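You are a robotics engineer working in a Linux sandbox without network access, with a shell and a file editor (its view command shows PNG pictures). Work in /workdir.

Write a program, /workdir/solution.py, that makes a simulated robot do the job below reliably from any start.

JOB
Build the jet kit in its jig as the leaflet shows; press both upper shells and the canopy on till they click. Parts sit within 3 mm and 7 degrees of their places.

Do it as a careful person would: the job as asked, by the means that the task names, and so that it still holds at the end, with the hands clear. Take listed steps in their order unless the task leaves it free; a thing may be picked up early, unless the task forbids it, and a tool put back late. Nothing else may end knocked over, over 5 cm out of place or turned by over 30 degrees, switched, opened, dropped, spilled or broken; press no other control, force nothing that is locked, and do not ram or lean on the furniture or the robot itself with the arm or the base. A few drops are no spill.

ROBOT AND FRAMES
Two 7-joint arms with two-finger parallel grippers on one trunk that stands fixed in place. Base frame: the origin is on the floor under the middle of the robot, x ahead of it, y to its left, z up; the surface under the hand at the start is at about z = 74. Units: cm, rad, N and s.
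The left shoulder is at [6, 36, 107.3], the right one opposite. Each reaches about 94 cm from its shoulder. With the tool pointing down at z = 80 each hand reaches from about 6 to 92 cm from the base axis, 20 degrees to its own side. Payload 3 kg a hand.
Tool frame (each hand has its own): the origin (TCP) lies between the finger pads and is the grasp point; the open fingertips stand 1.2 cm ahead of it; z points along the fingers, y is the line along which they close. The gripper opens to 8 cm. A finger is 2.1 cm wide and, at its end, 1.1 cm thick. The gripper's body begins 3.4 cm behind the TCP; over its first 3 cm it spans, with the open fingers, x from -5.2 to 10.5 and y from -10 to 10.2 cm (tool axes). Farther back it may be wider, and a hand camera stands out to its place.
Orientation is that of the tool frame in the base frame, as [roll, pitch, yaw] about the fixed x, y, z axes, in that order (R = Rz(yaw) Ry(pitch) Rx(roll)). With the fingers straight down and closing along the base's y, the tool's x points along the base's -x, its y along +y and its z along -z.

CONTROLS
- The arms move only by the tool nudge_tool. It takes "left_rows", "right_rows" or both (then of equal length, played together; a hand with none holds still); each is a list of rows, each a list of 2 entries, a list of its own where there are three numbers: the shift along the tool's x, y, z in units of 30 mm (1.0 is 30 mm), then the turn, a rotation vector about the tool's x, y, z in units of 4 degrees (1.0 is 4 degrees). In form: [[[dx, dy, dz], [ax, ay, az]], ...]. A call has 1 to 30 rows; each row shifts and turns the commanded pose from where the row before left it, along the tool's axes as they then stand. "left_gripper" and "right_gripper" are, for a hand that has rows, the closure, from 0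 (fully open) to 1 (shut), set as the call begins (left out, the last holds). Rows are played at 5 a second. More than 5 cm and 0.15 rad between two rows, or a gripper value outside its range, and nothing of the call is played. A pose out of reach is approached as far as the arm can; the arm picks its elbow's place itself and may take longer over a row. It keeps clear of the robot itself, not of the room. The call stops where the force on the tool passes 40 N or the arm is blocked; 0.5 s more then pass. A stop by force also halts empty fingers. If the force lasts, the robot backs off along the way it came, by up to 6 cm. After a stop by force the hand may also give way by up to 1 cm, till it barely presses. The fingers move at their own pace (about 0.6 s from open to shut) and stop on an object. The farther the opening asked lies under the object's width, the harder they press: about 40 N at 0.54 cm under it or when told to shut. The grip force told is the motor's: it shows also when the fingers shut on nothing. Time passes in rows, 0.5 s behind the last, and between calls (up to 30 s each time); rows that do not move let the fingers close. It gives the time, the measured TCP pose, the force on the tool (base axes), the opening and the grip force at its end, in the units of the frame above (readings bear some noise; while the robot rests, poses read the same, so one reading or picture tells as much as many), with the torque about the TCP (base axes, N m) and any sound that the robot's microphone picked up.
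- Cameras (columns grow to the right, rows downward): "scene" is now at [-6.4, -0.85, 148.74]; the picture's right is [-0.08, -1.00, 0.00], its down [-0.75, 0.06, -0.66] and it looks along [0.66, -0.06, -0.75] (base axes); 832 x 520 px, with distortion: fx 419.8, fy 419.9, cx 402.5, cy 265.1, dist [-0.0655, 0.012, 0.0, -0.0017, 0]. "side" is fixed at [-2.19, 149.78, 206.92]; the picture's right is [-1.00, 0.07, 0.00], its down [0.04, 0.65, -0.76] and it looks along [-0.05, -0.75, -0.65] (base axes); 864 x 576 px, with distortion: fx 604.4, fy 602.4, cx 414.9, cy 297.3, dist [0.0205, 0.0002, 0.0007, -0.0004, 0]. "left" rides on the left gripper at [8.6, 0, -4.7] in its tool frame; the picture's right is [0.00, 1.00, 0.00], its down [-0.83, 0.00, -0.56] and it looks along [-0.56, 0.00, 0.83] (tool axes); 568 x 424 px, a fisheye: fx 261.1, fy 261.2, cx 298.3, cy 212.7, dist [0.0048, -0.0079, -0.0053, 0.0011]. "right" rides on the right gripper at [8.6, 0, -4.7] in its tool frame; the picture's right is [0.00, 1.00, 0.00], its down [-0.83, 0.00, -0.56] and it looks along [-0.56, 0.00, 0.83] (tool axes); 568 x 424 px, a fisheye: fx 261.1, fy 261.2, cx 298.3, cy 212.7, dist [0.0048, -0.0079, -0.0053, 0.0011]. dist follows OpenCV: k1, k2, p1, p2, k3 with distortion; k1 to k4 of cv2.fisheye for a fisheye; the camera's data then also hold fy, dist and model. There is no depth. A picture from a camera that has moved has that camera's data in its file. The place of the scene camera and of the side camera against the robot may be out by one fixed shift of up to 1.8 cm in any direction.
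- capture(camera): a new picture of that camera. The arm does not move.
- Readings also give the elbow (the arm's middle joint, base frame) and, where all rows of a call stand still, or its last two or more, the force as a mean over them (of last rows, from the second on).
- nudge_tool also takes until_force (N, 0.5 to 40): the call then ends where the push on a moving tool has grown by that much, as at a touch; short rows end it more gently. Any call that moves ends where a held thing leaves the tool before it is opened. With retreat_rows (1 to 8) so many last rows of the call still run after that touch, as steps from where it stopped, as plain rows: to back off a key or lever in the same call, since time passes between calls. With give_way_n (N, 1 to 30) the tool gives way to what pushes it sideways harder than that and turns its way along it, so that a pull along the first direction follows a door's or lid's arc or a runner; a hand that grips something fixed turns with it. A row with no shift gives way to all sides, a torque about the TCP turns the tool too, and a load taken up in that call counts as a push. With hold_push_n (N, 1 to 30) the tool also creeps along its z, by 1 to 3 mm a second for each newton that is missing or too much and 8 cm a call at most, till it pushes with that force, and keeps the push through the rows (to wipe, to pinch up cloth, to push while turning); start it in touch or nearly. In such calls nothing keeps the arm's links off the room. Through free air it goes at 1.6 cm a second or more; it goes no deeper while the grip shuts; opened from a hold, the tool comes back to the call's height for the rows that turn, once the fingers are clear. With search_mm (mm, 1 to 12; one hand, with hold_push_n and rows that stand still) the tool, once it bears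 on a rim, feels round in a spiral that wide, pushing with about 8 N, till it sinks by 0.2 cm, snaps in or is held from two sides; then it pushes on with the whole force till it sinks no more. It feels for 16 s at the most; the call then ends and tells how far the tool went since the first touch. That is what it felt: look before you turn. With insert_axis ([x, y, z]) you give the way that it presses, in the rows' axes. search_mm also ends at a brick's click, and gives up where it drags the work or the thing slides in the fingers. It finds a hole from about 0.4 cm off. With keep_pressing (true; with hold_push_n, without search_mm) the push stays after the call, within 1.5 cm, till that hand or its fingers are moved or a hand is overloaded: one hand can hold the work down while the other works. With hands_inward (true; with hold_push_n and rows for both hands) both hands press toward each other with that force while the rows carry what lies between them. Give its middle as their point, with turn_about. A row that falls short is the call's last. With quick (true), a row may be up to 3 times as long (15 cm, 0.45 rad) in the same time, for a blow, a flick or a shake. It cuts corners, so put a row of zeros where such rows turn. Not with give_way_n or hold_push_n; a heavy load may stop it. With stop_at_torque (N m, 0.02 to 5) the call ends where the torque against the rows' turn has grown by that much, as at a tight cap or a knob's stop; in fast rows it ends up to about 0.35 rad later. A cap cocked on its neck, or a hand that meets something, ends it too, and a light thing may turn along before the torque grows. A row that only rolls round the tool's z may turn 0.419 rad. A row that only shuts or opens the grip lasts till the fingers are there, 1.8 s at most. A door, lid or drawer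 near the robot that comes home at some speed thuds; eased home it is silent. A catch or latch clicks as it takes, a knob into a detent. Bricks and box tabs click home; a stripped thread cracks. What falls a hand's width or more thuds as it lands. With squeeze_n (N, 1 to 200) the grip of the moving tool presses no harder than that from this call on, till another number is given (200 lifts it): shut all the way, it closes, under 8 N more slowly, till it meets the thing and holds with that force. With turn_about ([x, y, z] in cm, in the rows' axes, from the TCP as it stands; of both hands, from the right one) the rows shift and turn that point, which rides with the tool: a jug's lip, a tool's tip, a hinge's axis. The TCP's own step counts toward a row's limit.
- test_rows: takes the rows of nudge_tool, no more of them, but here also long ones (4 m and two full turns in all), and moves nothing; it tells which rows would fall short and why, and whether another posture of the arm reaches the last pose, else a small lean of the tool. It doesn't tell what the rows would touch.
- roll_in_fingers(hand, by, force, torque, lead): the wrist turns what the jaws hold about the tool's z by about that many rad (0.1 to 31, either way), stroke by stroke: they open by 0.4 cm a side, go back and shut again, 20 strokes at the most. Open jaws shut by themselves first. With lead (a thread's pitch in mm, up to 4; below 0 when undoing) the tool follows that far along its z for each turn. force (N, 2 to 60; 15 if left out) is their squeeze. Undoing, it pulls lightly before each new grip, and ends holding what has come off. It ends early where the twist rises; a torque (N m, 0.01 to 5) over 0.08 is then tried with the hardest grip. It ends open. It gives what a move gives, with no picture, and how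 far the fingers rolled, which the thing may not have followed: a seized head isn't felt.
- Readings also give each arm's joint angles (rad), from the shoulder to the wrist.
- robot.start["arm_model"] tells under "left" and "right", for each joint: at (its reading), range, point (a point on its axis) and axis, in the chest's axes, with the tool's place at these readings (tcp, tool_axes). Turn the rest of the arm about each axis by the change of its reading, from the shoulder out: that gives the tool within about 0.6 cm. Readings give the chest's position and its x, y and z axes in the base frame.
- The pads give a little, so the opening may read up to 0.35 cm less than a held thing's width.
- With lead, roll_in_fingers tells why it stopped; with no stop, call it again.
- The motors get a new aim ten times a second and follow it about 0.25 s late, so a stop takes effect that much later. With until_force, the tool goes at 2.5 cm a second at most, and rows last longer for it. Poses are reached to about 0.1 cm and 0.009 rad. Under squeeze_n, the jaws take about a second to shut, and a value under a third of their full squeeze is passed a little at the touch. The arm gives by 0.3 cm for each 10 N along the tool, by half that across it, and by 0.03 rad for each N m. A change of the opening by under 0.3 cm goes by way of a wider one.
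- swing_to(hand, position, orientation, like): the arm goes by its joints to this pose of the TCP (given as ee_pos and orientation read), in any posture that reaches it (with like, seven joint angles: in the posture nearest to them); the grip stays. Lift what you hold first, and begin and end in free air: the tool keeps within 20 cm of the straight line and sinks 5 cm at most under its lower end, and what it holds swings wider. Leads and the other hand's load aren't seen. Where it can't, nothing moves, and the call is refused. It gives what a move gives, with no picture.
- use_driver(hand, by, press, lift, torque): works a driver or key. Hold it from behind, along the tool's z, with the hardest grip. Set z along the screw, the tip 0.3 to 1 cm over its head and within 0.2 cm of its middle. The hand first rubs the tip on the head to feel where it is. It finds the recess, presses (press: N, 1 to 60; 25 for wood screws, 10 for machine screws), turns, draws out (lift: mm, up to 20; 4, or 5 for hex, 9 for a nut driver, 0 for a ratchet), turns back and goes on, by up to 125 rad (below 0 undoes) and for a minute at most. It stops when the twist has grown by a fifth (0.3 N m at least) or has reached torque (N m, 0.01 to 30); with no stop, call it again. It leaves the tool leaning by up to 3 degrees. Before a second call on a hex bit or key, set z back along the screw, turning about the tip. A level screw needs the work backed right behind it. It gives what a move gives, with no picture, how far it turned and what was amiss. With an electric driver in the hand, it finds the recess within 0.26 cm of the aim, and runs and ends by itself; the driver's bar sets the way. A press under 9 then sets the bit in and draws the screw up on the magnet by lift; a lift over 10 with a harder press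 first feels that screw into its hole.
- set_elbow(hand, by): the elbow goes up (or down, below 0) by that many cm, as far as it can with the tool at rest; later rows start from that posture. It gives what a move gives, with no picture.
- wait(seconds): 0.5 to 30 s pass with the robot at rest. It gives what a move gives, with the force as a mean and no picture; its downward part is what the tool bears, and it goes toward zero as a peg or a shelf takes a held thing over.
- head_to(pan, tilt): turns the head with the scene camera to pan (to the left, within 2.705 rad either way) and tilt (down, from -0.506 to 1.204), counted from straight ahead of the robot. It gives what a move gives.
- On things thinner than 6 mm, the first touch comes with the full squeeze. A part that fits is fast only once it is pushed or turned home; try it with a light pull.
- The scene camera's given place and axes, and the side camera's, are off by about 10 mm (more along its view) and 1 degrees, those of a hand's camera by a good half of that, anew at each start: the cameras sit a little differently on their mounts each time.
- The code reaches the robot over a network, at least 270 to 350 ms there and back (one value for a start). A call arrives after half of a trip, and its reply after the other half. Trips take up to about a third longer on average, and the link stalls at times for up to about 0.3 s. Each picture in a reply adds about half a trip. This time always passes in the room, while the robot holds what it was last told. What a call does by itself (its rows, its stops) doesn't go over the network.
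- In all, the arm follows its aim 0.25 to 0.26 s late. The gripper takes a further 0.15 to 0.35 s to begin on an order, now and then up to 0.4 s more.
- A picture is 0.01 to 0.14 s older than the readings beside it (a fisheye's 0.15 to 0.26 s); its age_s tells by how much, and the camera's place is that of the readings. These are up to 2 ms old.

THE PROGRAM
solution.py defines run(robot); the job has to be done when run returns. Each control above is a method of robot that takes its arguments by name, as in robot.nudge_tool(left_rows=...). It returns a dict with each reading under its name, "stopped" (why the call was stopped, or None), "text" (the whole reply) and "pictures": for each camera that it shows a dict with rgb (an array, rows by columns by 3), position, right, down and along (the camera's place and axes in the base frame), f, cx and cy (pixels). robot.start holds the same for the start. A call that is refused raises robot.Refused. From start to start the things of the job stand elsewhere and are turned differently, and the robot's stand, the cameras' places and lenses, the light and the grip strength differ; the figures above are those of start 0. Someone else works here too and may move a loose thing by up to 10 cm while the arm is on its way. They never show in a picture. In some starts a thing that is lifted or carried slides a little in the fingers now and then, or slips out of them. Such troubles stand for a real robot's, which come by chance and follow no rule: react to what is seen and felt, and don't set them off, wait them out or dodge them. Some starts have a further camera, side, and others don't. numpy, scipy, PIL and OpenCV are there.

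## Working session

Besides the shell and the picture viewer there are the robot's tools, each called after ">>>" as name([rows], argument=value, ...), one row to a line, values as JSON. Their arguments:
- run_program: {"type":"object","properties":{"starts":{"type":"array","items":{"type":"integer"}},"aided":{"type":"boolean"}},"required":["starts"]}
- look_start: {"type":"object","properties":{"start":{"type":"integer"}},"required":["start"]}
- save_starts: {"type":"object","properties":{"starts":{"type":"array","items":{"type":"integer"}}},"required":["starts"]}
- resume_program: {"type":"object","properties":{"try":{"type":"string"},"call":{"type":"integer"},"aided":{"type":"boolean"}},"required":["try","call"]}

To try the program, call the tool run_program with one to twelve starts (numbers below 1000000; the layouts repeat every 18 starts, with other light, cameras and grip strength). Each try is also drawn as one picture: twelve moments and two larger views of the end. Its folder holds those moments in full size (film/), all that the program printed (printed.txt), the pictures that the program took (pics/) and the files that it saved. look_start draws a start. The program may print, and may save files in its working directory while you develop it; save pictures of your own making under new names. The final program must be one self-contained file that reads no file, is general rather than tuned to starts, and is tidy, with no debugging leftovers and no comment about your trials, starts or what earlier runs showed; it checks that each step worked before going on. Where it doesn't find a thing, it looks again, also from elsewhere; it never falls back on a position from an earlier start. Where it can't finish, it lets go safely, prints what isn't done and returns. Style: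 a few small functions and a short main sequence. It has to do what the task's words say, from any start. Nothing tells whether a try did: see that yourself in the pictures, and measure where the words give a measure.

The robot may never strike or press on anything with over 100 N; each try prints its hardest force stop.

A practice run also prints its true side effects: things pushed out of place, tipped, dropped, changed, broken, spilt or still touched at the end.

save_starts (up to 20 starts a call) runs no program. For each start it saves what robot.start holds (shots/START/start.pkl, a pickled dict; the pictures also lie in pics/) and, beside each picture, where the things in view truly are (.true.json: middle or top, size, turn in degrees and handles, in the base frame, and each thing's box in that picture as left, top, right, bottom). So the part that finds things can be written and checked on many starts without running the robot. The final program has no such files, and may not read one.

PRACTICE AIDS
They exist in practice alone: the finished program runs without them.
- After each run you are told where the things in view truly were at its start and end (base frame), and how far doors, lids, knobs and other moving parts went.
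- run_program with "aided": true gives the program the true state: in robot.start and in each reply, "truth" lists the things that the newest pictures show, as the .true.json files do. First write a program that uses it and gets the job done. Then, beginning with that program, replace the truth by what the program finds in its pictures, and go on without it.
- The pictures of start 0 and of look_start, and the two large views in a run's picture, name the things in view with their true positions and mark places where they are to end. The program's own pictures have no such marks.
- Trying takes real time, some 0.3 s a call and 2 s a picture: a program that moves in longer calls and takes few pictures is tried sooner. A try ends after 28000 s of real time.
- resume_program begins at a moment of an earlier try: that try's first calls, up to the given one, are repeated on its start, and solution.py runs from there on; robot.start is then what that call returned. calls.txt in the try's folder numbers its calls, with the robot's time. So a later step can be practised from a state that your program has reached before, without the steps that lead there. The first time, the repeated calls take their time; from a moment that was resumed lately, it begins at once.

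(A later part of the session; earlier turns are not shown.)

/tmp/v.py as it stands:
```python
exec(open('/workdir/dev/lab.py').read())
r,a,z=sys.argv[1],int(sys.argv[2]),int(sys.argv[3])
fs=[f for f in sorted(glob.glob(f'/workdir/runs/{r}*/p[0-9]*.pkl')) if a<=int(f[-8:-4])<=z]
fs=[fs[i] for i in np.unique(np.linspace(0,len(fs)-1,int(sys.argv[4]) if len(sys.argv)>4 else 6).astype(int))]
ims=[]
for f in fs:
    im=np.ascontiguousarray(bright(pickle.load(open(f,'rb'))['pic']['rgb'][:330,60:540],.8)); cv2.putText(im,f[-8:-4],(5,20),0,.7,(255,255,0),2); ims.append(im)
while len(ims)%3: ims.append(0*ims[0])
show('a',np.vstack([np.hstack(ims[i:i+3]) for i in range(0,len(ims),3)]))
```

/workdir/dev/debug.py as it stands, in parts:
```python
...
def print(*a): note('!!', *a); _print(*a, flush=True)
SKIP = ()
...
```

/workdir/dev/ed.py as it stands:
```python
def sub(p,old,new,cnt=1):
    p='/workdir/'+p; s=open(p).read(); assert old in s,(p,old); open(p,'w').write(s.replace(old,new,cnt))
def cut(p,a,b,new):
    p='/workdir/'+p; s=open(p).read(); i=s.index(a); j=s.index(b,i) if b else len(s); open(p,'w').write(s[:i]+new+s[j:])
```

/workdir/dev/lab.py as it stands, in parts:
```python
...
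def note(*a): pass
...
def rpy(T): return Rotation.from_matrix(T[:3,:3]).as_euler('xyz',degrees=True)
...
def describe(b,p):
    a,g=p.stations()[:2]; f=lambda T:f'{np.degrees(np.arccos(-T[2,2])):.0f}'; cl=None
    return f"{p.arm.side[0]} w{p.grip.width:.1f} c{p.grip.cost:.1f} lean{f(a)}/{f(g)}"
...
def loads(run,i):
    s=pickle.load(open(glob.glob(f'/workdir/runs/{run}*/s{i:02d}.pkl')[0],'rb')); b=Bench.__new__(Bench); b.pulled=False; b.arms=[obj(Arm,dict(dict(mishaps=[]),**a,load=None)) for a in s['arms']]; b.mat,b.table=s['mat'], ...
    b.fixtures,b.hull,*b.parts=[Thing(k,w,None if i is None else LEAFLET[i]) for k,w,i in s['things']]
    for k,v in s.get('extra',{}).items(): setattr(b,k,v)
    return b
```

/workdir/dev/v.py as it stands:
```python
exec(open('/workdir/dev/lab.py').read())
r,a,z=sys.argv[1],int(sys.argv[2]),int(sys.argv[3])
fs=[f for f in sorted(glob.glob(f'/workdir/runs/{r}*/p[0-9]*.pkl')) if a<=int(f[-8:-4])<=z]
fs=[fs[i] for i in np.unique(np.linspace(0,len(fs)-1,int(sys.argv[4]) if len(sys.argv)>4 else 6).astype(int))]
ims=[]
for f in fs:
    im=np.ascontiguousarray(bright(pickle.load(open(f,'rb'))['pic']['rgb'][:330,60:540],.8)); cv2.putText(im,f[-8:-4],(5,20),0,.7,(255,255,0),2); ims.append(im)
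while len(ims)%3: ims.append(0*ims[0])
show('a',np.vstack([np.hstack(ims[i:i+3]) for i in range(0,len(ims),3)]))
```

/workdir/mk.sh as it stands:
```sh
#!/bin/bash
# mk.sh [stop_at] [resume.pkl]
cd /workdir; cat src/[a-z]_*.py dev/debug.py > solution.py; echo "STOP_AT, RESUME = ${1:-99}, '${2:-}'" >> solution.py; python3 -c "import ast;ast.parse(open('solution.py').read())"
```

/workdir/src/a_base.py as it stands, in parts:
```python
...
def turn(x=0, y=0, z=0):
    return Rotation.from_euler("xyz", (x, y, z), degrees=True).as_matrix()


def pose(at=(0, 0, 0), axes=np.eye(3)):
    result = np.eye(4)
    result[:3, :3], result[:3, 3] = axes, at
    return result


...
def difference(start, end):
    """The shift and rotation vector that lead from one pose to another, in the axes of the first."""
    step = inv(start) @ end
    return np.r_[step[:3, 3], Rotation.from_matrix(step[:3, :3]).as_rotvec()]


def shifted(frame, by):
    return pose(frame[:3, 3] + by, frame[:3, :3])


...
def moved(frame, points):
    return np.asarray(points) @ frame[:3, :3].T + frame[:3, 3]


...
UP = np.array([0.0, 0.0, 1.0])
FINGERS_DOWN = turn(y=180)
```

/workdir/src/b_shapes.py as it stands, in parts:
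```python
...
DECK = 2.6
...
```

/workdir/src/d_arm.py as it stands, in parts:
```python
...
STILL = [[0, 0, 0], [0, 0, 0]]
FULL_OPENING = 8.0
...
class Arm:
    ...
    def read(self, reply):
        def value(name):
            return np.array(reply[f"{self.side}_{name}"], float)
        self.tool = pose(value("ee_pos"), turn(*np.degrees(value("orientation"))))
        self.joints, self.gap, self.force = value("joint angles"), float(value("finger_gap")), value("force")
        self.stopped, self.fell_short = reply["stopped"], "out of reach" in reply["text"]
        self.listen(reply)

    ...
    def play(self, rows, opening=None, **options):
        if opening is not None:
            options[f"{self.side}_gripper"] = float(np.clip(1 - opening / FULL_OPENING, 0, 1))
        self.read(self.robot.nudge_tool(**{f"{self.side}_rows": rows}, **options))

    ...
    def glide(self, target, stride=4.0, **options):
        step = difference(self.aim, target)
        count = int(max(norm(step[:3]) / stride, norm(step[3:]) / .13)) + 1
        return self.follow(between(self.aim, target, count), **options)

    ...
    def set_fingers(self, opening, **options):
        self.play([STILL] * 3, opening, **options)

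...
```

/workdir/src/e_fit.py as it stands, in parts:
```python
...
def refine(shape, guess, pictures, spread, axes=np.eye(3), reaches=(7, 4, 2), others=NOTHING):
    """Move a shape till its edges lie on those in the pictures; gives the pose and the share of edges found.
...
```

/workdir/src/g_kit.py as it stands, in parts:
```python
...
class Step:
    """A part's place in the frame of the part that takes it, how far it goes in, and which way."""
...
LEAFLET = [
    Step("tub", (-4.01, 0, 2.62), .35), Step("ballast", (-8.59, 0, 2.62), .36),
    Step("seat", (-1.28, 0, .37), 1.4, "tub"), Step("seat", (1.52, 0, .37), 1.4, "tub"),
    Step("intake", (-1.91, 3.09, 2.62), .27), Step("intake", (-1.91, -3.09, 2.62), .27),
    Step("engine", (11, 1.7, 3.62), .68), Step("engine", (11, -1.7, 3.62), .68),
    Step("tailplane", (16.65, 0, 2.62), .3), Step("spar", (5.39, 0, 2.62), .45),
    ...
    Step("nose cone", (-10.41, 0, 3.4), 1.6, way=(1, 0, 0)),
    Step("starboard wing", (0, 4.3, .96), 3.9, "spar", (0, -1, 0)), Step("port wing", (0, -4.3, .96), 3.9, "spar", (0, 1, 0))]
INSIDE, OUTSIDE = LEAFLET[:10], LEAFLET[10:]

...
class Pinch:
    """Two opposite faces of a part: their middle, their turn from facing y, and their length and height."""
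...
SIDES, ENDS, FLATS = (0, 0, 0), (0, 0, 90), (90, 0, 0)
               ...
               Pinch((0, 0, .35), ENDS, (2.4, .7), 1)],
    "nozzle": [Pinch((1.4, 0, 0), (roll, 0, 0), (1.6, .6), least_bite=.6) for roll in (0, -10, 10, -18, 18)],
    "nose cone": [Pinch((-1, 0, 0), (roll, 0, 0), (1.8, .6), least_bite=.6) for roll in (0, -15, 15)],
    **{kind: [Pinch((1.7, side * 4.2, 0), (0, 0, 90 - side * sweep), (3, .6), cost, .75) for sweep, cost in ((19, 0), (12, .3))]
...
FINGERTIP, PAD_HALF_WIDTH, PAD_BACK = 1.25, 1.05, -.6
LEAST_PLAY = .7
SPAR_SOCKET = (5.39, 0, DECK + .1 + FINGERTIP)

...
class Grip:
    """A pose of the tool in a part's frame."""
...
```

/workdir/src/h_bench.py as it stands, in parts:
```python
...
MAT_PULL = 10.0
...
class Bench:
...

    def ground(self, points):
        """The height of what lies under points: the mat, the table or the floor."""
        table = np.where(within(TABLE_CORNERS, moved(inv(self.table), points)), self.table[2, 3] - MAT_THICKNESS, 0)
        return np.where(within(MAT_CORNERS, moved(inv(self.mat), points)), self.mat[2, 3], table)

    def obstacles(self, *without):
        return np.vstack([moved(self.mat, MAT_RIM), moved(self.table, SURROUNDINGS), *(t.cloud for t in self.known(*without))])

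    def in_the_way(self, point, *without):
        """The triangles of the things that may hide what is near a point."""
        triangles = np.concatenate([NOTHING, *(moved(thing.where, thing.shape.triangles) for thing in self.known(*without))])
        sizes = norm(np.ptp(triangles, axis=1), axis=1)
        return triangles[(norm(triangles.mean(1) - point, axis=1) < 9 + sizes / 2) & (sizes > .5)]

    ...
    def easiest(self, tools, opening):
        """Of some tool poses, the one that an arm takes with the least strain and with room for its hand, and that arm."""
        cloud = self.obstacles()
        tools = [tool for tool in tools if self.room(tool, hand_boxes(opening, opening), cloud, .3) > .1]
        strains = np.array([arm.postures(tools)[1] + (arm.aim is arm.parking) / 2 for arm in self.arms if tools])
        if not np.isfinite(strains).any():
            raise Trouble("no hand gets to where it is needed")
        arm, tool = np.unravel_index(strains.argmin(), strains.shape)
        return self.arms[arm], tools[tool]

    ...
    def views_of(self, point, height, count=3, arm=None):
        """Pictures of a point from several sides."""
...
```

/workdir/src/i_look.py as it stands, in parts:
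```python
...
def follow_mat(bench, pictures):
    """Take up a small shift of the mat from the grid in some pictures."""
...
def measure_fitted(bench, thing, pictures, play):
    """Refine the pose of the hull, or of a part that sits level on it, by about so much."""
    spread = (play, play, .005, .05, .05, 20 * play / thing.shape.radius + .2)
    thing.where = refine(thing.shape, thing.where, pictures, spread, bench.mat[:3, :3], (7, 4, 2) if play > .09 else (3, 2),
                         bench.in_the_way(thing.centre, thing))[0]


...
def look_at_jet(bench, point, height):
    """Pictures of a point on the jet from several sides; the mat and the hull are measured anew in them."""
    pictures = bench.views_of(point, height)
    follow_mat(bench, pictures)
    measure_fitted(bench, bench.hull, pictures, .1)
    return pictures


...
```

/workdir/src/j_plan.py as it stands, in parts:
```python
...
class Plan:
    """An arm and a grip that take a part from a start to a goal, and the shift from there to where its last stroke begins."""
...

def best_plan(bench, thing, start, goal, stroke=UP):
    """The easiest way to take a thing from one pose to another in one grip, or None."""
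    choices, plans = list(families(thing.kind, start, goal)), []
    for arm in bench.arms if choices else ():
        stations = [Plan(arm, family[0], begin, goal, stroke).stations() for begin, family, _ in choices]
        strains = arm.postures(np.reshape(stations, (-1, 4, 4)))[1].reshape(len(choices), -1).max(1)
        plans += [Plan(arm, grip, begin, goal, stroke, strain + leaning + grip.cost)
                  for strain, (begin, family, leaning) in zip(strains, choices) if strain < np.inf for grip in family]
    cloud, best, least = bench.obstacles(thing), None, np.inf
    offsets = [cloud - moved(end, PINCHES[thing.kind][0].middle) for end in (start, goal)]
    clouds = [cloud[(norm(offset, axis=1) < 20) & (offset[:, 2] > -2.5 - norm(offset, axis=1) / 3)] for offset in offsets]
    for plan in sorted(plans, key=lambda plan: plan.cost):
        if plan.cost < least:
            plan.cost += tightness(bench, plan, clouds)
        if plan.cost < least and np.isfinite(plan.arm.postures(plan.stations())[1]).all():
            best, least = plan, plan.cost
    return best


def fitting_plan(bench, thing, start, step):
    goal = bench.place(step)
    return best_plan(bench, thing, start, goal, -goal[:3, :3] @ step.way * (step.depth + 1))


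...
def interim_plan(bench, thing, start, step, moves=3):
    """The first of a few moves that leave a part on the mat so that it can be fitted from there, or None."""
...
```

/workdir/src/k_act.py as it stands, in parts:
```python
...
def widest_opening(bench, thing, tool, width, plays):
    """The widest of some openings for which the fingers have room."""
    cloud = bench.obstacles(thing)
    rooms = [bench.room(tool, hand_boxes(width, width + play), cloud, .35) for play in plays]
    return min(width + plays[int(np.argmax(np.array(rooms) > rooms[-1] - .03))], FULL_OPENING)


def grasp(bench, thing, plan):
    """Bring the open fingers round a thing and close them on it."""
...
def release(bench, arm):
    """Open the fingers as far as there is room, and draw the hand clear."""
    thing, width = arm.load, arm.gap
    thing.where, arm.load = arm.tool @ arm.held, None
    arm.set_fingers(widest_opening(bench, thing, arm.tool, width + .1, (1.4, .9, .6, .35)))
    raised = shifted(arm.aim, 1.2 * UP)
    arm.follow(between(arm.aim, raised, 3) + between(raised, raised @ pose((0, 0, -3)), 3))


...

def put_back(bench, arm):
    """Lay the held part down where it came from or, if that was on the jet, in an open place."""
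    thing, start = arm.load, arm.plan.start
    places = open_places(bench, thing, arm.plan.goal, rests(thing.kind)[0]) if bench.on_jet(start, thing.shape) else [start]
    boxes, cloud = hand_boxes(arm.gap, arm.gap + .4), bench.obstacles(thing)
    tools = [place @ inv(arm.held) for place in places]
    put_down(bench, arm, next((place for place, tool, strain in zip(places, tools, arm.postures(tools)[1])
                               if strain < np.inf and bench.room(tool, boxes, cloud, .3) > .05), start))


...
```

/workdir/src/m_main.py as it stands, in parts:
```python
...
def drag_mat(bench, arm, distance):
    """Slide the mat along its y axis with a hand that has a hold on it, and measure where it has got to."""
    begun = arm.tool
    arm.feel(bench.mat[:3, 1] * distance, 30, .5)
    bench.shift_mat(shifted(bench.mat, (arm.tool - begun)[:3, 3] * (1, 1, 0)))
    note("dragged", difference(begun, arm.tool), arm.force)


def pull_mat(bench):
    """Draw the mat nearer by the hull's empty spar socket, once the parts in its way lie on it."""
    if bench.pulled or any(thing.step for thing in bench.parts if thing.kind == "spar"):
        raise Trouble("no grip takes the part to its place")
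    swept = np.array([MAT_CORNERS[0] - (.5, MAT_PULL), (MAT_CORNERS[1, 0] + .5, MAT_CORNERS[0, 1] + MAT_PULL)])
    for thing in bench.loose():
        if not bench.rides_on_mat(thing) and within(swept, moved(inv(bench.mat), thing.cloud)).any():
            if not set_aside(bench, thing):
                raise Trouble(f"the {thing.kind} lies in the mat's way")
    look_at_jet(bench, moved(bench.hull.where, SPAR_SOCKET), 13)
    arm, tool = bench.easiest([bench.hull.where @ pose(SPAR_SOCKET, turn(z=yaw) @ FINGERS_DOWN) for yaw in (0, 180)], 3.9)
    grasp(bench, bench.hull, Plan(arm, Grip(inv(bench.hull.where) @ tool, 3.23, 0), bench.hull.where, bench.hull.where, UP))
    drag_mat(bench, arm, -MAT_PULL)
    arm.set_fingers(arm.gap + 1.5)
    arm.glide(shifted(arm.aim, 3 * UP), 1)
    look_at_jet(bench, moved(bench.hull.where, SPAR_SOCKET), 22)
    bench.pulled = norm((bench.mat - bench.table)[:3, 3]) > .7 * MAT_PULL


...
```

```bash
cd /workdir
python3 - <<'E'
exec(open('dev/ed.py').read())
g='src/g_kit.py'
sub(g,'Step("starboard wing", (0, 4.3, .96)','Step("starboard wing", (-.24, 4.3, .96)')
sub(g,'Step("port wing", (0, -4.3, .96), 3.9, "spar", (0, 1, 0))]','\n    Step("port wing", (-.24, -4.3, .96), 3.9, "spar", (0, 1, 0))]')
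sub(g,'(0, -1, 0)), \n','(0, -1, 0)),\n')
sub(g,'''[Pinch((1.4, 0, 0), (roll, 0, 0), (1.6, .6), least_bite=.6) for roll in (0, -10, 10, -18, 18)]''','''[Pinch((1.2, 0, 0), SIDES, (.1, .1), least_bite=.42), Pinch((1.3, 0, 0), ENDS, (1.1, 1.1), least_bite=1)]''')
sub(g,'''(roll, 0, 0), (1.8, .6), least_bite=.6) for roll''','''(roll, 0, 0), (1.8, .6), least_bite=.85) for roll''')
sub(g,'''SPAR_SOCKET = (5.39, 0, DECK + .1 + FINGERTIP)''','''SPAR_SOCKET, SPAR_SOCKET_WIDTH = (5.39, 0, DECK + .1 + FINGERTIP), 3.23
HULL_NOSE, HULL_NOSE_WIDTH = (-9.6, 0, 3.9), 3.55''')
h='src/h_bench.py'
sub(h,'cloud, .3) > .1]','cloud, .3) > .04]')
j='src/j_plan.py'
sub(j,'''    cloud, best, least = bench.obstacles(thing), None, np.inf
''','''    cloud, best, least = bench.obstacles(thing, *grazed(bench, thing)), None, np.inf
''')
sub(j,'''def best_plan(''','''def grazed(bench, thing):
    """The nozzles stand just a finger's thickness apart, so a finger that holds one may graze the other."""
    return [other for other in bench.parts if other.step and other.kind == thing.kind == "nozzle"]


def best_plan(''')
k='src/k_act.py'
sub(k,'''    return min(width + plays[int(np.argmax(np.array(rooms) > rooms[-1] - .03))], FULL_OPENING)''',
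'''    play = next((play for play, room in zip(plays, rooms) if room > max(rooms[-1] - .03, .02)), plays[-1])
    return min(width + play, FULL_OPENING)''')
sub(k,'''    arm.set_fingers(widest_opening(bench, thing, arm.tool, width + .1, (1.4, .9, .6, .35)))
''','''    opening = widest_opening(bench, thing, arm.tool, width + .1, (1.4, .9, .6, .35))
    if opening < width + .5:
        arm.play([STILL] * 8, opening, give_way_n=1)
        arm.aim = arm.tool
    else:
        arm.set_fingers(opening)
''')
m='src/m_main.py'
cut(m,'''    arm, tool = bench.easiest([bench.hull.where @ pose(SPAR_SOCKET''','''    look_at_jet(bench, moved(bench.hull.where, SPAR_SOCKET), 22)''','''    arm = grasp_hull(bench, bench.hull.where, SPAR_SOCKET, SPAR_SOCKET_WIDTH)
    drag_mat(bench, arm, -MAT_PULL)
    release_hull(arm)
''')
sub(k,'''def put_back(''','''def grasp_hull(bench, where, point, width):
    """Grip the hull from above at one of its points; gives the arm."""
    arm, tool = bench.easiest([where @ pose(point, turn(z=yaw) @ FINGERS_DOWN) for yaw in (0, 180)], width + LEAST_PLAY)
    grasp(bench, bench.hull, Plan(arm, Grip(inv(where) @ tool, width, 0), where, where, UP))
    return arm


def release_hull(arm):
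    arm.set_fingers(arm.gap + 1.5)
    arm.glide(shifted(arm.aim, 3.5 * UP), 1)


def reseat_hull(bench, where):
    """Take a hull that has ridden up on the jig by its nose and set it back in."""
    print("The hull has ridden up on the jig.")
    bench.carry_jet(where)
    arm = grasp_hull(bench, where, HULL_NOSE, HULL_NOSE_WIDTH)
    seated = bench.mat @ inv(where) @ arm.tool
    for target in (shifted(seated, UP * (arm.tool - seated)[2, 3]), seated):
        arm.glide(target, .15, until_force=6)
    release_hull(arm)
    bench.carry_jet(bench.mat)


def put_back(''')
sub(h,'''    def ground(self''','''    def carry_jet(self, hull):
        for thing in [thing for thing in self.parts if thing.step] + [self.hull]:
            thing.where = hull @ inv(self.hull.where) @ thing.where

    def ground(self''')
i='src/i_look.py'
sub(i,'''    pictures = bench.views_of(point, height)
    follow_mat(bench, pictures)
    measure_fitted(bench, bench.hull, pictures, .1)
''','''    for last in (False, False, True):
        pictures = bench.views_of(point, height)
        follow_mat(bench, pictures)
        body = next((thing for thing in bench.parts if thing.kind == "rear shell" and thing.step), bench.hull)
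        seen = refine(body.shape, body.where, pictures, (.2, .15, .1, .7, .5, 1), bench.mat[:3, :3], others=bench.in_the_way(point, body))
        hull = seen[0] @ inv(body.where) @ bench.hull.where
        if last or (hull - bench.mat)[2, 3] < .35:
            break
        note("riding", difference(bench.mat, hull), seen[1])
        reseat_hull(bench, hull)
    measure_fitted(bench, bench.hull, pictures, .1)
''')
E
sed -n '/^def pull_mat/,/^def push_mat/p' src/m_main.py; cat > /tmp/a.py <<'E'
exec(open('/workdir/dev/lab.py').read())
for run in ('033_start75','033_start82','033_start85','033_start76'):
  for i in (15,16,17):
    try: b=loads(run,i)
    except Exception: continue
    st=LEAFLET[i]; t=next(t for t in b.parts if t.kind==st.kind and not t.step); t0=time.time()
    p=fitting_plan(b,t,t.where,st); o=f'{run} {i} '
    if not p:
        q=interim_plan(b,t,t.where,st); o+=' VIA '+(describe(b,q)+f' {q.grip.tool[:3,3]} {(inv(b.mat)@q.goal)[:2,3].round(1)} {rpy(inv(b.mat)@q.goal)[2]:.0f}' if q else 'NONE')
        if q: t.where=q.goal; p=fitting_plan(b,t,t.where,st)
    if p: o+=' FIT '+describe(b,p)+f' {p.grip.tool[:3,3]} cost {p.cost:.1f}'
    print(o,f'{time.time()-t0:.0f}s')
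E
python3 /tmp/a.py
```

```text
def pull_mat(bench):
    """Draw the mat nearer by the hull's empty spar socket, once the parts in its way lie on it."""
    if bench.pulled or any(thing.step for thing in bench.parts if thing.kind == "spar"):
        raise Trouble("no grip takes the part to its place")
    swept = np.array([MAT_CORNERS[0] - (.5, MAT_PULL), (MAT_CORNERS[1, 0] + .5, MAT_CORNERS[0, 1] + MAT_PULL)])
    for thing in bench.loose():
        if not bench.rides_on_mat(thing) and within(swept, moved(inv(bench.mat), thing.cloud)).any():
            if not set_aside(bench, thing):
                raise Trouble(f"the {thing.kind} lies in the mat's way")
    look_at_jet(bench, moved(bench.hull.where, SPAR_SOCKET), 13)
    arm = grasp_hull(bench, bench.hull.where, SPAR_SOCKET, SPAR_SOCKET_WIDTH)
    drag_mat(bench, arm, -MAT_PULL)
    release_hull(arm)
    look_at_jet(bench, moved(bench.hull.where, SPAR_SOCKET), 22)
    bench.pulled = norm((bench.mat - bench.table)[:3, 3]) > .7 * MAT_PULL


def push_mat_back(bench):
033_start75 15  VIA l w2.6 c0.8 lean6/6 [ 1.29 -0.41  0.9 ] [25.9 -5.6] 30 FIT r w2.3 c0.6 lean42/42 [1.8  0.   0.67] cost 4.3 42s
033_start75 16  VIA l w2.6 c0.8 lean6/6 [1.29 0.41 0.9 ] [33.8 -5. ] -0 FIT r w2.3 c0.6 lean42/42 [1.8  0.   0.67] cost 4.3 23s
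033_start75 17  FIT r w3.4 c0.8 lean0/0 [-1.5  0.   0.7] cost 1.2 2s
033_start82 15  VIA l w2.6 c0.8 lean6/6 [ 1.29 -0.41  0.9 ] [25.9 -5.6] 30 FIT r w2.3 c0.6 lean42/42 [1.8  0.   0.67] cost 4.8 46s
033_start85 15  VIA l w2.6 c0.8 lean6/6 [ 1.29 -0.41  0.9 ] [25.9 -5.6] 30 FIT l w2.3 c0.6 lean42/42 [1.8  0.   0.67] cost 4.3 36s
033_start85 16  VIA l w2.6 c0.8 lean6/6 [1.29 0.41 0.9 ] [33.9 -4.4] -30 FIT l w2.3 c0.6 lean42/42 [1.8  0.   0.67] cost 4.3 44s
033_start85 17  FIT r w3.4 c0.8 lean0/0 [-1.5  0.   0.7] cost 1.2 0s
033_start76 15  VIA l w2.6 c0.8 lean6/6 [ 1.29 -0.41  0.9 ] [25.9 -5.6] 30 FIT r w2.3 c0.6 lean42/42 [1.8  0.   0.67] cost 4.4 29s
033_start76 16  VIA l w2.6 c0.8 lean6/6 [1.29 0.41 0.9 ] [33.8 -5. ] -0 FIT r w2.3 c0.6 lean42/42 [1.8  0.   0.67] cost 4.4 25s
033_start76 17  FIT l w3.4 c0.8 lean0/0 [-1.5  0.   0.7] cost 1.9 2s
```

```bash
cd /workdir; ./mk.sh
```

```text
(no output)
```

>>> run_program(starts=[73,74,77,81,82,83,85,86], aided=true)

```text
start 73: the program ran to its end; ended at 2119 s after 1039 calls; force stops 0; side effects: none; picture: runs/034_start73/film.png
truly, at the start (base frame, cm): nose ballast middle [67.8, -6.4, 75.7], turned 107.0 degrees; cockpit tub middle [73.5, 38.5, 76.0], turned -64.0 degrees; ejection seat middle [73.6, 33.2, 76.5], turned 176.0 degrees; ejection seat middle [80.2, -13.4, 76.5], turned -169.0 degrees; air intake middle [64.5, 34.7, 76.1], turned -15.0 degrees; jet engine middle [64.5, -1.2, 76.0], turned -180.0 degrees; exhaust nozzle middle [63.0, -19.1, 76.1], turned 18.0 degrees; port kit wing middle [82.8, -21.0, 76.7], turned -90.0 degrees; tail fin middle [62.5, -31.9, 77.9], turned -90.0 degrees; air intake middle [64.9, 14.8, 76.1], turned 73.0 degrees; jet engine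 middle [64.5, -11.0, 76.0], turned -180.0 degrees; exhaust nozzle middle [63.0, -24.9, 76.1], turned 18.0 degrees; starboard kit wing middle [81.7, -31.0, 76.7], turned -90.0 degrees; tail fin middle [67.3, -31.9, 77.9], turned -90.0 degrees; spar carrier middle [89.9, 32.0, 76.2], turned -70.0 degrees; tailplane middle [88.0, 48.1, 75.3], turned -145.0 degrees
truly, at the end (base frame, cm): nose ballast middle [75.0, 18.8, 78.3], turned 91.0 degrees; cockpit tub middle [75.1, 14.2, 78.6], turned -89.0 degrees; ejection seat middle [75.1, 15.4, 79.5], turned -89.0 degrees; ejection seat middle [75.1, 12.7, 79.5], turned -89.0 degrees; air intake middle [72.0, 12.5, 78.7], turned -89.0 degrees; jet engine middle [77.1, -0.7, 78.6], turned 137.0 degrees; exhaust nozzle middle [77.1, -10.1, 78.7], turned 1.0 degrees; port kit wing middle [65.2, 3.7, 78.4], turned -90.0 degrees; tail fin middle [73.0, -6.1, 83.3], turned -89.0 degrees; air intake middle [78.2, 12.5, 78.7], turned -89.0 degrees; jet engine middle [73.7, -0.8, 78.6], turned 2.0 degrees; exhaust nozzle middle [73.7, -10.1, 78.7], turned 1.0 degrees; starboard kit wing middle [85.2, 3.7, 78.4], turned -90.0 degrees; tail fin middle [77.7, -6.0, 83.3], turned -89.0 degrees; spar carrier middle [75.2, 4.8, 78.8], turned -90.0 degrees; tailplane middle [75.3, -8.0, 78.5], turned -89.0 degrees
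Stopped: the left hand cannot get to its place. Not fitted: nothing.

start 74: the program ran to its end; ended at 621 s after 294 calls; force stops 0; side effects: none; picture: runs/034_start74/film.png
truly, at the start (base frame, cm): nose ballast middle [76.5, 4.6, 75.7], turned 39.0 degrees; cockpit tub middle [42.1, 6.5, 75.0], turned 90.0 degrees; ejection seat middle [53.6, -23.9, 76.5], turned -44.0 degrees; ejection seat middle [75.4, -2.1, 76.5], turned -4.0 degrees; air intake middle [49.3, 35.4, 75.1], turned -16.0 degrees; jet engine middle [49.5, -16.2, 76.0], turned -180.0 degrees; exhaust nozzle middle [48.0, -34.1, 76.1], turned 18.0 degrees; port kit wing middle [67.8, -36.0, 76.7], turned -90.0 degrees; tail fin middle [47.5, -46.9, 77.9], turned -90.0 degrees; air intake middle [63.1, 20.0, 76.1], turned 62.0 degrees; jet engine middle [49.5, -26.0, 76.0], turned -180.0 degrees; exhaust nozzle middle [48.0, -39.9, 76.1], turned 18.0 degrees; starboard kit wing middle [66.7, -46.0, 76.7], turned -90.0 degrees; tail fin middle [52.3, -46.9, 77.9], turned -90.0 degrees; spar carrier middle [72.0, 17.6, 76.2], turned -26.0 degrees; tailplane middle [70.0, 34.2, 75.0], turned -82.0 degrees
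truly, at the end (base frame, cm): nose ballast middle [60.5, 3.7, 78.3], turned 90.0 degrees; cockpit tub middle [60.6, -0.9, 78.6], turned -90.0 degrees; ejection seat middle [60.6, -2.4, 79.5], turned -90.0 degrees; ejection seat middle [60.6, 0.4, 79.5], turned -89.0 degrees; air intake middle [49.3, 35.4, 75.1], turned -16.0 degrees; jet engine middle [49.5, -16.2, 76.0], turned -180.0 degrees; exhaust nozzle middle [48.0, -34.1, 76.1], turned 18.0 degrees; port kit wing middle [67.8, -36.0, 76.7], turned -90.0 degrees; tail fin middle [47.5, -46.9, 77.9], turned -90.0 degrees; air intake middle [63.1, 20.0, 76.1], turned 62.0 degrees; jet engine middle [49.5, -26.0, 76.0], turned -180.0 degrees; exhaust nozzle middle [48.0, -39.9, 76.1], turned 18.0 degrees; starboard kit wing middle [66.7, -46.0, 76.7], turned -90.0 degrees; tail fin middle [52.3, -46.9, 77.9], turned -90.0 degrees; spar carrier middle [72.0, 17.6, 76.2], turned -26.0 degrees; tailplane middle [70.0, 34.2, 75.0], turned -82.0 degrees
The seat needs another try: the right hand did not get through.
Stopped: the seat is nowhere to be seen. Not fitted: seat, intake, intake, engine, engine, tailplane, spar, front shell, rear shell, fin, fin, canopy, nozzle, nozzle, nose cone, starboard wing, port wing.

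start 77: the program ran to its end; ended at 2050 s after 967 calls; force stops 0; side effects: none; picture: runs/034_start77/film.png
truly, at the start (base frame, cm): nose ballast middle [75.4, 8.3, 75.7], turned -8.0 degrees; cockpit tub middle [54.8, 34.3, 76.0], turned -99.0 degrees; ejection seat middle [58.4, -23.3, 76.5], turned -68.0 degrees; ejection seat middle [44.0, -8.0, 76.5], turned 66.0 degrees; air intake middle [62.5, 20.2, 76.1], turned 179.0 degrees; jet engine middle [49.5, -6.2, 76.0], turned -180.0 degrees; exhaust nozzle middle [48.0, -24.1, 76.1], turned 18.0 degrees; port kit wing middle [67.8, -26.0, 76.7], turned -90.0 degrees; tail fin middle [47.5, -36.9, 77.9], turned -90.0 degrees; air intake middle [46.7, 6.3, 76.1], turned 125.0 degrees; jet engine middle [49.5, -16.0, 76.0], turned -180.0 degrees; exhaust nozzle middle [48.0, -29.9, 76.1], turned 18.0 degrees; starboard kit wing middle [66.7, -36.0, 76.7], turned -90.0 degrees; tail fin middle [52.3, -36.9, 77.9], turned -90.0 degrees; spar carrier middle [74.0, 29.8, 76.2], turned 107.0 degrees; tailplane middle [72.0, 47.6, 74.9], turned 49.0 degrees
truly, at the end (base frame, cm): nose ballast middle [60.6, 13.7, 78.3], turned 90.0 degrees; cockpit tub middle [60.6, 9.1, 78.6], turned -90.0 degrees; ejection seat middle [60.7, 7.6, 79.5], turned -90.0 degrees; ejection seat middle [60.7, 10.4, 79.5], turned -90.0 degrees; air intake middle [63.7, 7.4, 78.7], turned -90.0 degrees; jet engine middle [62.3, -5.9, 78.6], turned 0.0 degrees; exhaust nozzle middle [62.4, -15.2, 78.7], turned 180.0 degrees; port kit wing middle [50.6, -1.3, 78.4], turned -90.0 degrees; tail fin middle [58.1, -11.1, 83.3], turned -90.0 degrees; air intake middle [57.5, 7.4, 78.7], turned -90.0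 degrees; jet engine middle [58.9, -5.9, 78.6], turned 0.0 degrees; exhaust nozzle middle [59.0, -15.2, 78.7], turned 1.0 degrees; starboard kit wing middle [70.7, -1.4, 78.4], turned -91.0 degrees; tail fin middle [63.5, -11.1, 83.3], turned -90.0 degrees; spar carrier middle [60.7, -0.3, 78.8], turned 90.0 degrees; tailplane middle [60.6, -13.0, 78.5], turned -90.0 degrees
The tub needs another try: the fingers did not close on the tub.
The ballast needs another try: the ballast does not sit in the fingers as it should.
The jet is built.

start 81: the program ran to its end; ended at 1849 s after 876 calls; force stops 1, the hardest at 40 N; side effects: none; picture: runs/034_start81/film.png
truly, at the start (base frame, cm): nose ballast middle [69.0, 22.9, 75.7], turned -145.0 degrees; cockpit tub middle [65.8, 2.1, 76.0], turned -170.0 degrees; ejection seat middle [78.9, 17.2, 76.5], turned 28.0 degrees; ejection seat middle [63.2, -2.5, 76.5], turned -141.0 degrees; air intake middle [73.5, 40.0, 74.7], turned -10.0 degrees; jet engine middle [64.5, -11.2, 76.0], turned 180.0 degrees; exhaust nozzle middle [63.0, -29.1, 76.1], turned 18.0 degrees; port kit wing middle [82.8, -31.0, 76.7], turned -90.0 degrees; tail fin middle [62.5, -42.0, 77.9], turned -90.0 degrees; air intake middle [83.0, 12.7, 76.1], turned 77.0 degrees; jet engine middle [64.5, -21.0, 76.0], turned 180.0 degrees; exhaust nozzle middle [63.0, -34.9, 76.1], turned 18.0 degrees; starboard kit wing middle [81.7, -41.0, 76.7], turned -90.0 degrees; tail fin middle [67.3, -42.0, 77.9], turned -90.0 degrees; spar carrier middle [82.7, 22.0, 76.2], turned -90.0 degrees; tailplane middle [89.2, 39.1, 75.4], turned 39.0 degrees
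truly, at the end (base frame, cm): nose ballast middle [75.1, 8.5, 78.3], turned 90.0 degrees; cockpit tub middle [75.1, 3.9, 78.6], turned -90.0 degrees; ejection seat middle [75.0, 5.1, 79.5], turned -90.0 degrees; ejection seat middle [75.0, 2.3, 79.5], turned -90.0 degrees; air intake middle [72.0, 2.2, 78.7], turned -90.0 degrees; jet engine middle [76.9, -11.1, 78.6], turned 180.0 degrees; exhaust nozzle middle [62.8, -29.2, 76.1], turned 144.0 degrees; port kit wing middle [82.7, -31.0, 76.7], turned -90.0 degrees; tail fin middle [62.3, -42.1, 77.9], turned -90.0 degrees; air intake middle [78.2, 2.2, 78.7], turned -90.0 degrees; jet engine middle [73.5, -11.1, 78.6], turned 180.0 degrees; exhaust nozzle middle [62.9, -35.0, 76.1], turned 5.0 degrees; starboard kit wing middle [81.5, -41.0, 76.7], turned -90.0 degrees; tail fin middle [67.1, -42.0, 77.9], turned -90.0 degrees; spar carrier middle [75.1, -5.5, 78.8], turned -90.0 degrees; tailplane middle [75.1, -18.3, 78.5], turned -90.0 degrees
The tailplane needs another try: the fingers did not close on the rear shell.
The tailplane needs another try: the fingers did not close on the rear shell.
The spar needs another try: the left hand did not get through.
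The spar needs another try: the rear shell is nowhere to be seen.
Stopped: the rear shell is nowhere to be seen. Not fitted: rear shell, fin, fin, canopy, nozzle, nozzle, nose cone, starboard wing, port wing.

start 82: the program ran to its end; ended at 2004 s after 992 calls; force stops 0; side effects: none; picture: runs/034_start82/film.png
truly, at the start (base frame, cm): nose ballast middle [30.7, -8.2, 75.7], turned -143.0 degrees; cockpit tub middle [26.4, 13.0, 75.0], turned -90.0 degrees; ejection seat middle [38.4, 32.1, 76.5], turned -107.0 degrees; ejection seat middle [47.6, -13.3, 76.5], turned -91.0 degrees; air intake middle [55.0, 19.6, 76.1], turned 2.0 degrees; jet engine middle [34.5, -1.2, 76.0], turned 180.0 degrees; exhaust nozzle middle [33.0, -19.1, 76.1], turned 18.0 degrees; port kit wing middle [52.8, -21.0, 76.7], turned -90.0 degrees; tail fin middle [32.5, -32.0, 77.9], turned -90.0 degrees; air intake middle [36.4, 11.1, 76.1], turned 130.0 degrees; jet engine middle [34.5, -11.0, 76.0], turned 180.0 degrees; exhaust nozzle middle [33.0, -24.9, 76.1], turned 18.0 degrees; starboard kit wing middle [51.7, -31.0, 76.7], turned -90.0 degrees; tail fin middle [37.3, -32.0, 77.9], turned -90.0 degrees; spar carrier middle [53.3, 33.1, 76.2], turned -104.0 degrees; tailplane middle [51.7, 42.0, 75.9], turned -90.0 degrees
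truly, at the end (base frame, cm): nose ballast middle [45.7, 18.6, 78.3], turned -90.0 degrees; cockpit tub middle [45.7, 14.0, 78.6], turned -90.0 degrees; ejection seat middle [45.7, 15.3, 79.5], turned -90.0 degrees; ejection seat middle [45.7, 12.5, 79.5], turned -90.0 degrees; air intake middle [48.8, 12.4, 78.7], turned -90.0 degrees; jet engine middle [47.3, -1.0, 78.6], turned 0.0 degrees; exhaust nozzle middle [47.4, -10.3, 78.7], turned 180.0 degrees; port kit wing middle [35.7, 3.6, 78.4], turned -90.0 degrees; tail fin middle [43.3, -6.2, 83.3], turned -90.0 degrees; air intake middle [42.6, 12.4, 78.7], turned -90.0 degrees; jet engine middle [44.0, -1.0, 78.6], turned 180.0 degrees; exhaust nozzle middle [44.0, -10.4, 78.7], turned 2.0 degrees; starboard kit wing middle [55.7, 3.4, 78.4], turned -91.0 degrees; tail fin middle [48.5, -6.2, 83.3], turned -90.0 degrees; spar carrier middle [45.7, 4.6, 78.8], turned -91.0 degrees; tailplane middle [45.7, -8.1, 78.5], turned -90.0 degrees
The seat needs another try: the right hand cannot get to its place.
The jet is built.

start 83: the program ran to its end; ended at 2085 s after 1016 calls; force stops 0; side effects: none; picture: runs/034_start83/film.png
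truly, at the start (base frame, cm): nose ballast middle [64.4, 15.5, 75.7], turned -9.0 degrees; cockpit tub middle [47.1, 27.8, 75.7], turned -55.0 degrees; ejection seat middle [71.6, -23.2, 76.5], turned 21.0 degrees; ejection seat middle [46.0, -6.6, 75.5], turned -56.0 degrees; air intake middle [64.0, 39.4, 75.1], turned 164.0 degrees; jet engine middle [54.5, -11.2, 76.0], turned -180.0 degrees; exhaust nozzle middle [53.0, -29.1, 76.1], turned 18.0 degrees; port kit wing middle [72.8, -31.0, 76.7], turned -90.0 degrees; tail fin middle [52.5, -41.9, 77.9], turned -90.0 degrees; air intake middle [79.4, 21.5, 76.1], turned 77.0 degrees; jet engine middle [54.5, -21.0, 76.0], turned -180.0 degrees; exhaust nozzle middle [53.0, -34.9, 76.1], turned 18.0 degrees; starboard kit wing middle [71.7, -41.0, 76.7], turned -90.0 degrees; tail fin middle [57.3, -41.9, 77.9], turned -90.0 degrees; spar carrier middle [66.4, 28.4, 76.2], turned -177.0 degrees; tailplane middle [79.5, 33.4, 75.9], turned 54.0 degrees
truly, at the end (base frame, cm): cockpit tub middle [65.7, 4.1, 78.6], turned -90.0 degrees; ejection seat middle [65.7, 2.6, 79.5], turned -90.0 degrees; ejection seat middle [65.7, 5.4, 79.5], turned -90.0 degrees; air intake middle [62.6, 2.4, 78.7], turned -90.0 degrees; jet engine middle [67.4, -10.9, 78.6], turned 0.0 degrees; exhaust nozzle middle [67.5, -20.2, 78.7], turned 0.0 degrees; port kit wing middle [55.7, -6.3, 78.4], turned -90.0 degrees; tail fin middle [63.3, -16.1, 83.3], turned -90.0 degrees; air intake middle [68.8, 2.5, 78.7], turned -90.0 degrees; jet engine middle [64.1, -10.9, 78.6], turned 180.0 degrees; exhaust nozzle middle [64.1, -20.2, 78.7], turned 2.0 degrees; starboard kit wing middle [75.8, -6.5, 78.4], turned -91.0 degrees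; tail fin middle [68.5, -16.1, 83.3], turned -90.0 degrees; spar carrier middle [65.7, -5.3, 78.8], turned 89.0 degrees; tailplane middle [65.7, -18.0, 78.5], turned -90.0 degrees; nose cone middle [65.7, 13.3, 78.2], turned 74.0 degrees
The rear shell needs another try: the left hand did not get through.
The jet is built.

start 85: the program ran to its end; ended at 2381 s after 1199 calls; force stops 0; side effects: none; picture: runs/034_start85/film.png
truly, at the start (base frame, cm): nose ballast middle [31.4, 0.2, 75.7], turned 9.0 degrees; cockpit tub middle [29.3, 16.7, 76.0], turned 165.0 degrees; ejection seat middle [27.4, -0.1, 75.5], turned -78.0 degrees; ejection seat middle [58.4, 33.3, 76.5], turned -170.0 degrees; air intake middle [52.5, 30.3, 76.1], turned 2.0 degrees; jet engine middle [34.5, 3.8, 76.0], turned 180.0 degrees; exhaust nozzle middle [33.0, -14.1, 76.1], turned 18.0 degrees; port kit wing middle [52.8, -16.0, 76.7], turned -90.0 degrees; tail fin middle [32.5, -27.0, 77.9], turned -90.0 degrees; air intake middle [46.0, 42.6, 76.1], turned 107.0 degrees; jet engine middle [34.5, -6.0, 76.0], turned 180.0 degrees; exhaust nozzle middle [33.0, -19.9, 76.1], turned 18.0 degrees; starboard kit wing middle [51.7, -26.0, 76.7], turned -90.0 degrees; tail fin middle [37.3, -27.0, 77.9], turned -90.0 degrees; spar carrier middle [52.7, 37.0, 76.2], turned -90.0 degrees; tailplane middle [51.6, 55.8, 75.1], turned 1.0 degrees
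truly, at the end (base frame, cm): nose ballast middle [45.4, 23.5, 78.3], turned -90.0 degrees; cockpit tub middle [45.4, 18.9, 78.6], turned -90.0 degrees; ejection seat middle [45.4, 17.4, 79.5], turned -90.0 degrees; ejection seat middle [45.4, 20.2, 79.5], turned -90.0 degrees; air intake middle [48.6, 17.3, 78.7], turned -90.0 degrees; jet engine middle [47.2, 3.9, 78.6], turned 179.0 degrees; exhaust nozzle middle [33.0, -14.1, 76.1], turned 65.0 degrees; port kit wing middle [52.9, -16.0, 76.7], turned -90.0 degrees; tail fin middle [43.0, -1.3, 83.3], turned -90.0 degrees; air intake middle [42.4, 17.2, 78.7], turned -90.0 degrees; jet engine middle [43.8, 4.0, 78.6], turned 1.0 degrees; exhaust nozzle middle [33.0, -19.9, 76.1], turned 68.0 degrees; starboard kit wing middle [51.7, -26.0, 76.7], turned -90.0 degrees; tail fin middle [47.9, -1.3, 83.3], turned -90.0 degrees; spar carrier middle [45.5, 9.5, 78.8], turned -90.0 degrees; tailplane middle [45.6, -3.2, 78.5], turned -90.0 degrees
The ballast needs another try: the ballast did not come up.
The canopy needs another try: the right hand did not get through.
The canopy needs another try: the fingers met something on their way round the canopy.
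The canopy needs another try: the left hand did not get through.
The canopy needs another try: the fingers met something on their way round the canopy.
The canopy needs another try: the canopy does not go in.
The canopy needs another try: the canopy does not go in.
The canopy needs another try: the canopy does not go in.
The canopy needs another try: the canopy does not go in.
Stopped: the canopy could not be fitted. Not fitted: canopy, nozzle, nozzle, nose cone, starboard wing, port wing.

start 86: the program ran to its end; ended at 2296 s after 1117 calls; force stops 0; side effects: none; picture: runs/034_start86/film.png
truly, at the start (base frame, cm): nose ballast middle [62.8, 4.5, 75.7], turned -76.0 degrees; cockpit tub middle [63.0, 17.2, 76.0], turned 47.0 degrees; ejection seat middle [56.2, -2.5, 75.5], turned 32.0 degrees; ejection seat middle [72.5, -25.0, 76.5], turned 2.0 degrees; air intake middle [70.1, 31.8, 76.1], turned 179.0 degrees; jet engine middle [64.5, -1.2, 76.0], turned -180.0 degrees; exhaust nozzle middle [63.0, -19.1, 76.1], turned 18.0 degrees; port kit wing middle [82.8, -21.0, 76.7], turned -90.0 degrees; tail fin middle [62.5, -31.9, 77.9], turned -90.0 degrees; air intake middle [89.6, 14.7, 76.1], turned 134.0 degrees; jet engine middle [64.5, -11.0, 76.0], turned -180.0 degrees; exhaust nozzle middle [63.0, -24.9, 76.1], turned 18.0 degrees; starboard kit wing middle [81.7, -31.0, 76.7], turned -90.0 degrees; tail fin middle [67.3, -31.9, 77.9], turned -90.0 degrees; spar carrier middle [81.1, 26.7, 76.2], turned 81.0 degrees; tailplane middle [82.7, 52.1, 75.0], turned -17.0 degrees
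truly, at the end (base frame, cm): nose ballast middle [75.3, 18.8, 78.3], turned -91.0 degrees; cockpit tub middle [75.2, 14.2, 78.6], turned -91.0 degrees; ejection seat middle [75.2, 15.5, 79.5], turned -91.0 degrees; ejection seat middle [75.2, 12.7, 79.5], turned -90.0 degrees; air intake middle [72.1, 12.6, 78.7], turned -91.0 degrees; jet engine middle [76.6, -0.8, 78.6], turned 0.0 degrees; exhaust nozzle middle [76.7, -10.1, 78.7], turned 0.0 degrees; port kit wing middle [65.1, 4.0, 78.4], turned -91.0 degrees; tail fin middle [72.1, -5.9, 83.3], turned -91.0 degrees; air intake middle [78.3, 12.5, 78.7], turned -91.0 degrees; jet engine middle [73.2, -0.8, 78.6], turned -1.0 degrees; exhaust nozzle middle [73.3, -10.2, 78.7], turned -1.0 degrees; starboard kit wing middle [85.2, 3.4, 78.4], turned -92.0 degrees; tail fin middle [77.3, -6.0, 83.3], turned -91.0 degrees; spar carrier middle [75.1, 4.8, 78.8], turned 88.0 degrees; tailplane middle [74.9, -7.9, 78.5], turned -91.0 degrees
The ballast needs another try: the ballast does not sit in the fingers as it should.
The seat needs another try: the seat does not sit in the fingers as it should.
The jet is built.
```

```bash
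cd /workdir; grep -h ' end ' runs/034_*/notes.txt; ./lg 034_start74 150 400 'misfit|^[0-9]+ (found)|located $|inhand $|settle' | cut -c1-130 | head -50; ./lg 034_start73 1005 1100 | cut -c1-130
```

```text
1039 end rss442 pics230 cpu266 real2646
294 end rss596 pics94 cpu139 real892
967 end rss445 pics238 cpu299 real2383
876 end rss599 pics247 cpu301 real2164
992 end rss442 pics219 cpu306 real2620
1016 end rss443 pics224 cpu272 real2470
1199 end rss443 pics258 cpu247 real2848
1117 end rss442 pics251 cpu323 real2877
151   inhand TRUE[-0.04 -0.05  0.03] dyaw1 tilt2/0
151 track seat 68 q0.51 q0.68 [-0.10 0.00 0.05|0.3 1.5 0.0]
155 touch seat [-0.07 0.05 0.96|-0.0 -0.2 0.0] (-0.4 -0.8 1.9)
157 touch seat [-0.03 0.00 -0.01|0.0 0.3 0.1] (0.2 -0.5 0.6)
165 sits seat q0.45 q0.45 [-0.02 0.01 0.02|-0.0 -0.7 0.8]
165 => OK seat TRUE[-0.03 -0.03  0.02] dyaw1 tilt0/0 cpu82 real570
165 --- 3 seat
171 close seat q0.44
171   located TRUE[-0.05 -0.04 -0.01] dyaw-0 tilt0/0
171 plan right w1.4 tcp[0.38 0.   2.83] lean0/0 c1.5 from[18.9 -6.9  0. ]
181 gap seat -0.06 (0.4 0.5 0.1) [0.04 0.02 0.01|0.1 -0.1 -0.1]
182   inhand TRUE[-0.08 -0.04 -0.01] dyaw-0 tilt0/0
182 held seat 0.57 0.64 [-0.02 -0.01 0.01|0.1 -0.1 -0.1]
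184 STOP nudge_tool stopped in row 14 (right hand): the held thing left the tool; the commanded pose is now the measured one 
184 !! The seat needs another try: the right hand did not get through.
198 review seat q0.09 0.29
204 close seat q0.09
212 wide seat q0.06
252 wide seat q0.15
292 wide seat q0.15
292 !! Stopped: the seat is nowhere to be seen. Not fitted: seat, intake, intake, engine, engine, tailplane, spar, front shel
294 end rss596 pics94 cpu139 real892
1005 HEARD ['heard: pop']
1005 pressed canopy [0.04 -0.12 1.18|-0.1 -0.2 -0.2] ['snap', 'snap', 'snap', 'pop']
1009 HEARD ['heard: snap']
1009 pressed front shell [0.01 0.04 0.97|0.0 -0.1 0.1] ['snap', 'snap', 'snap', 'pop', 'snap']
1013 !! Stopped: the left hand cannot get to its place. Not fitted: nothing.
1017 dragged [5.56 -0.08 0.58|0.1 -0.7 0.3] (-3.6 1.2 -0.6)
1029 dragged [3.70 -0.06 0.50|0.2 -0.3 0.1] (-7.8 -0.1 -0.4)
1039 end rss442 pics230 cpu266 real2646
```

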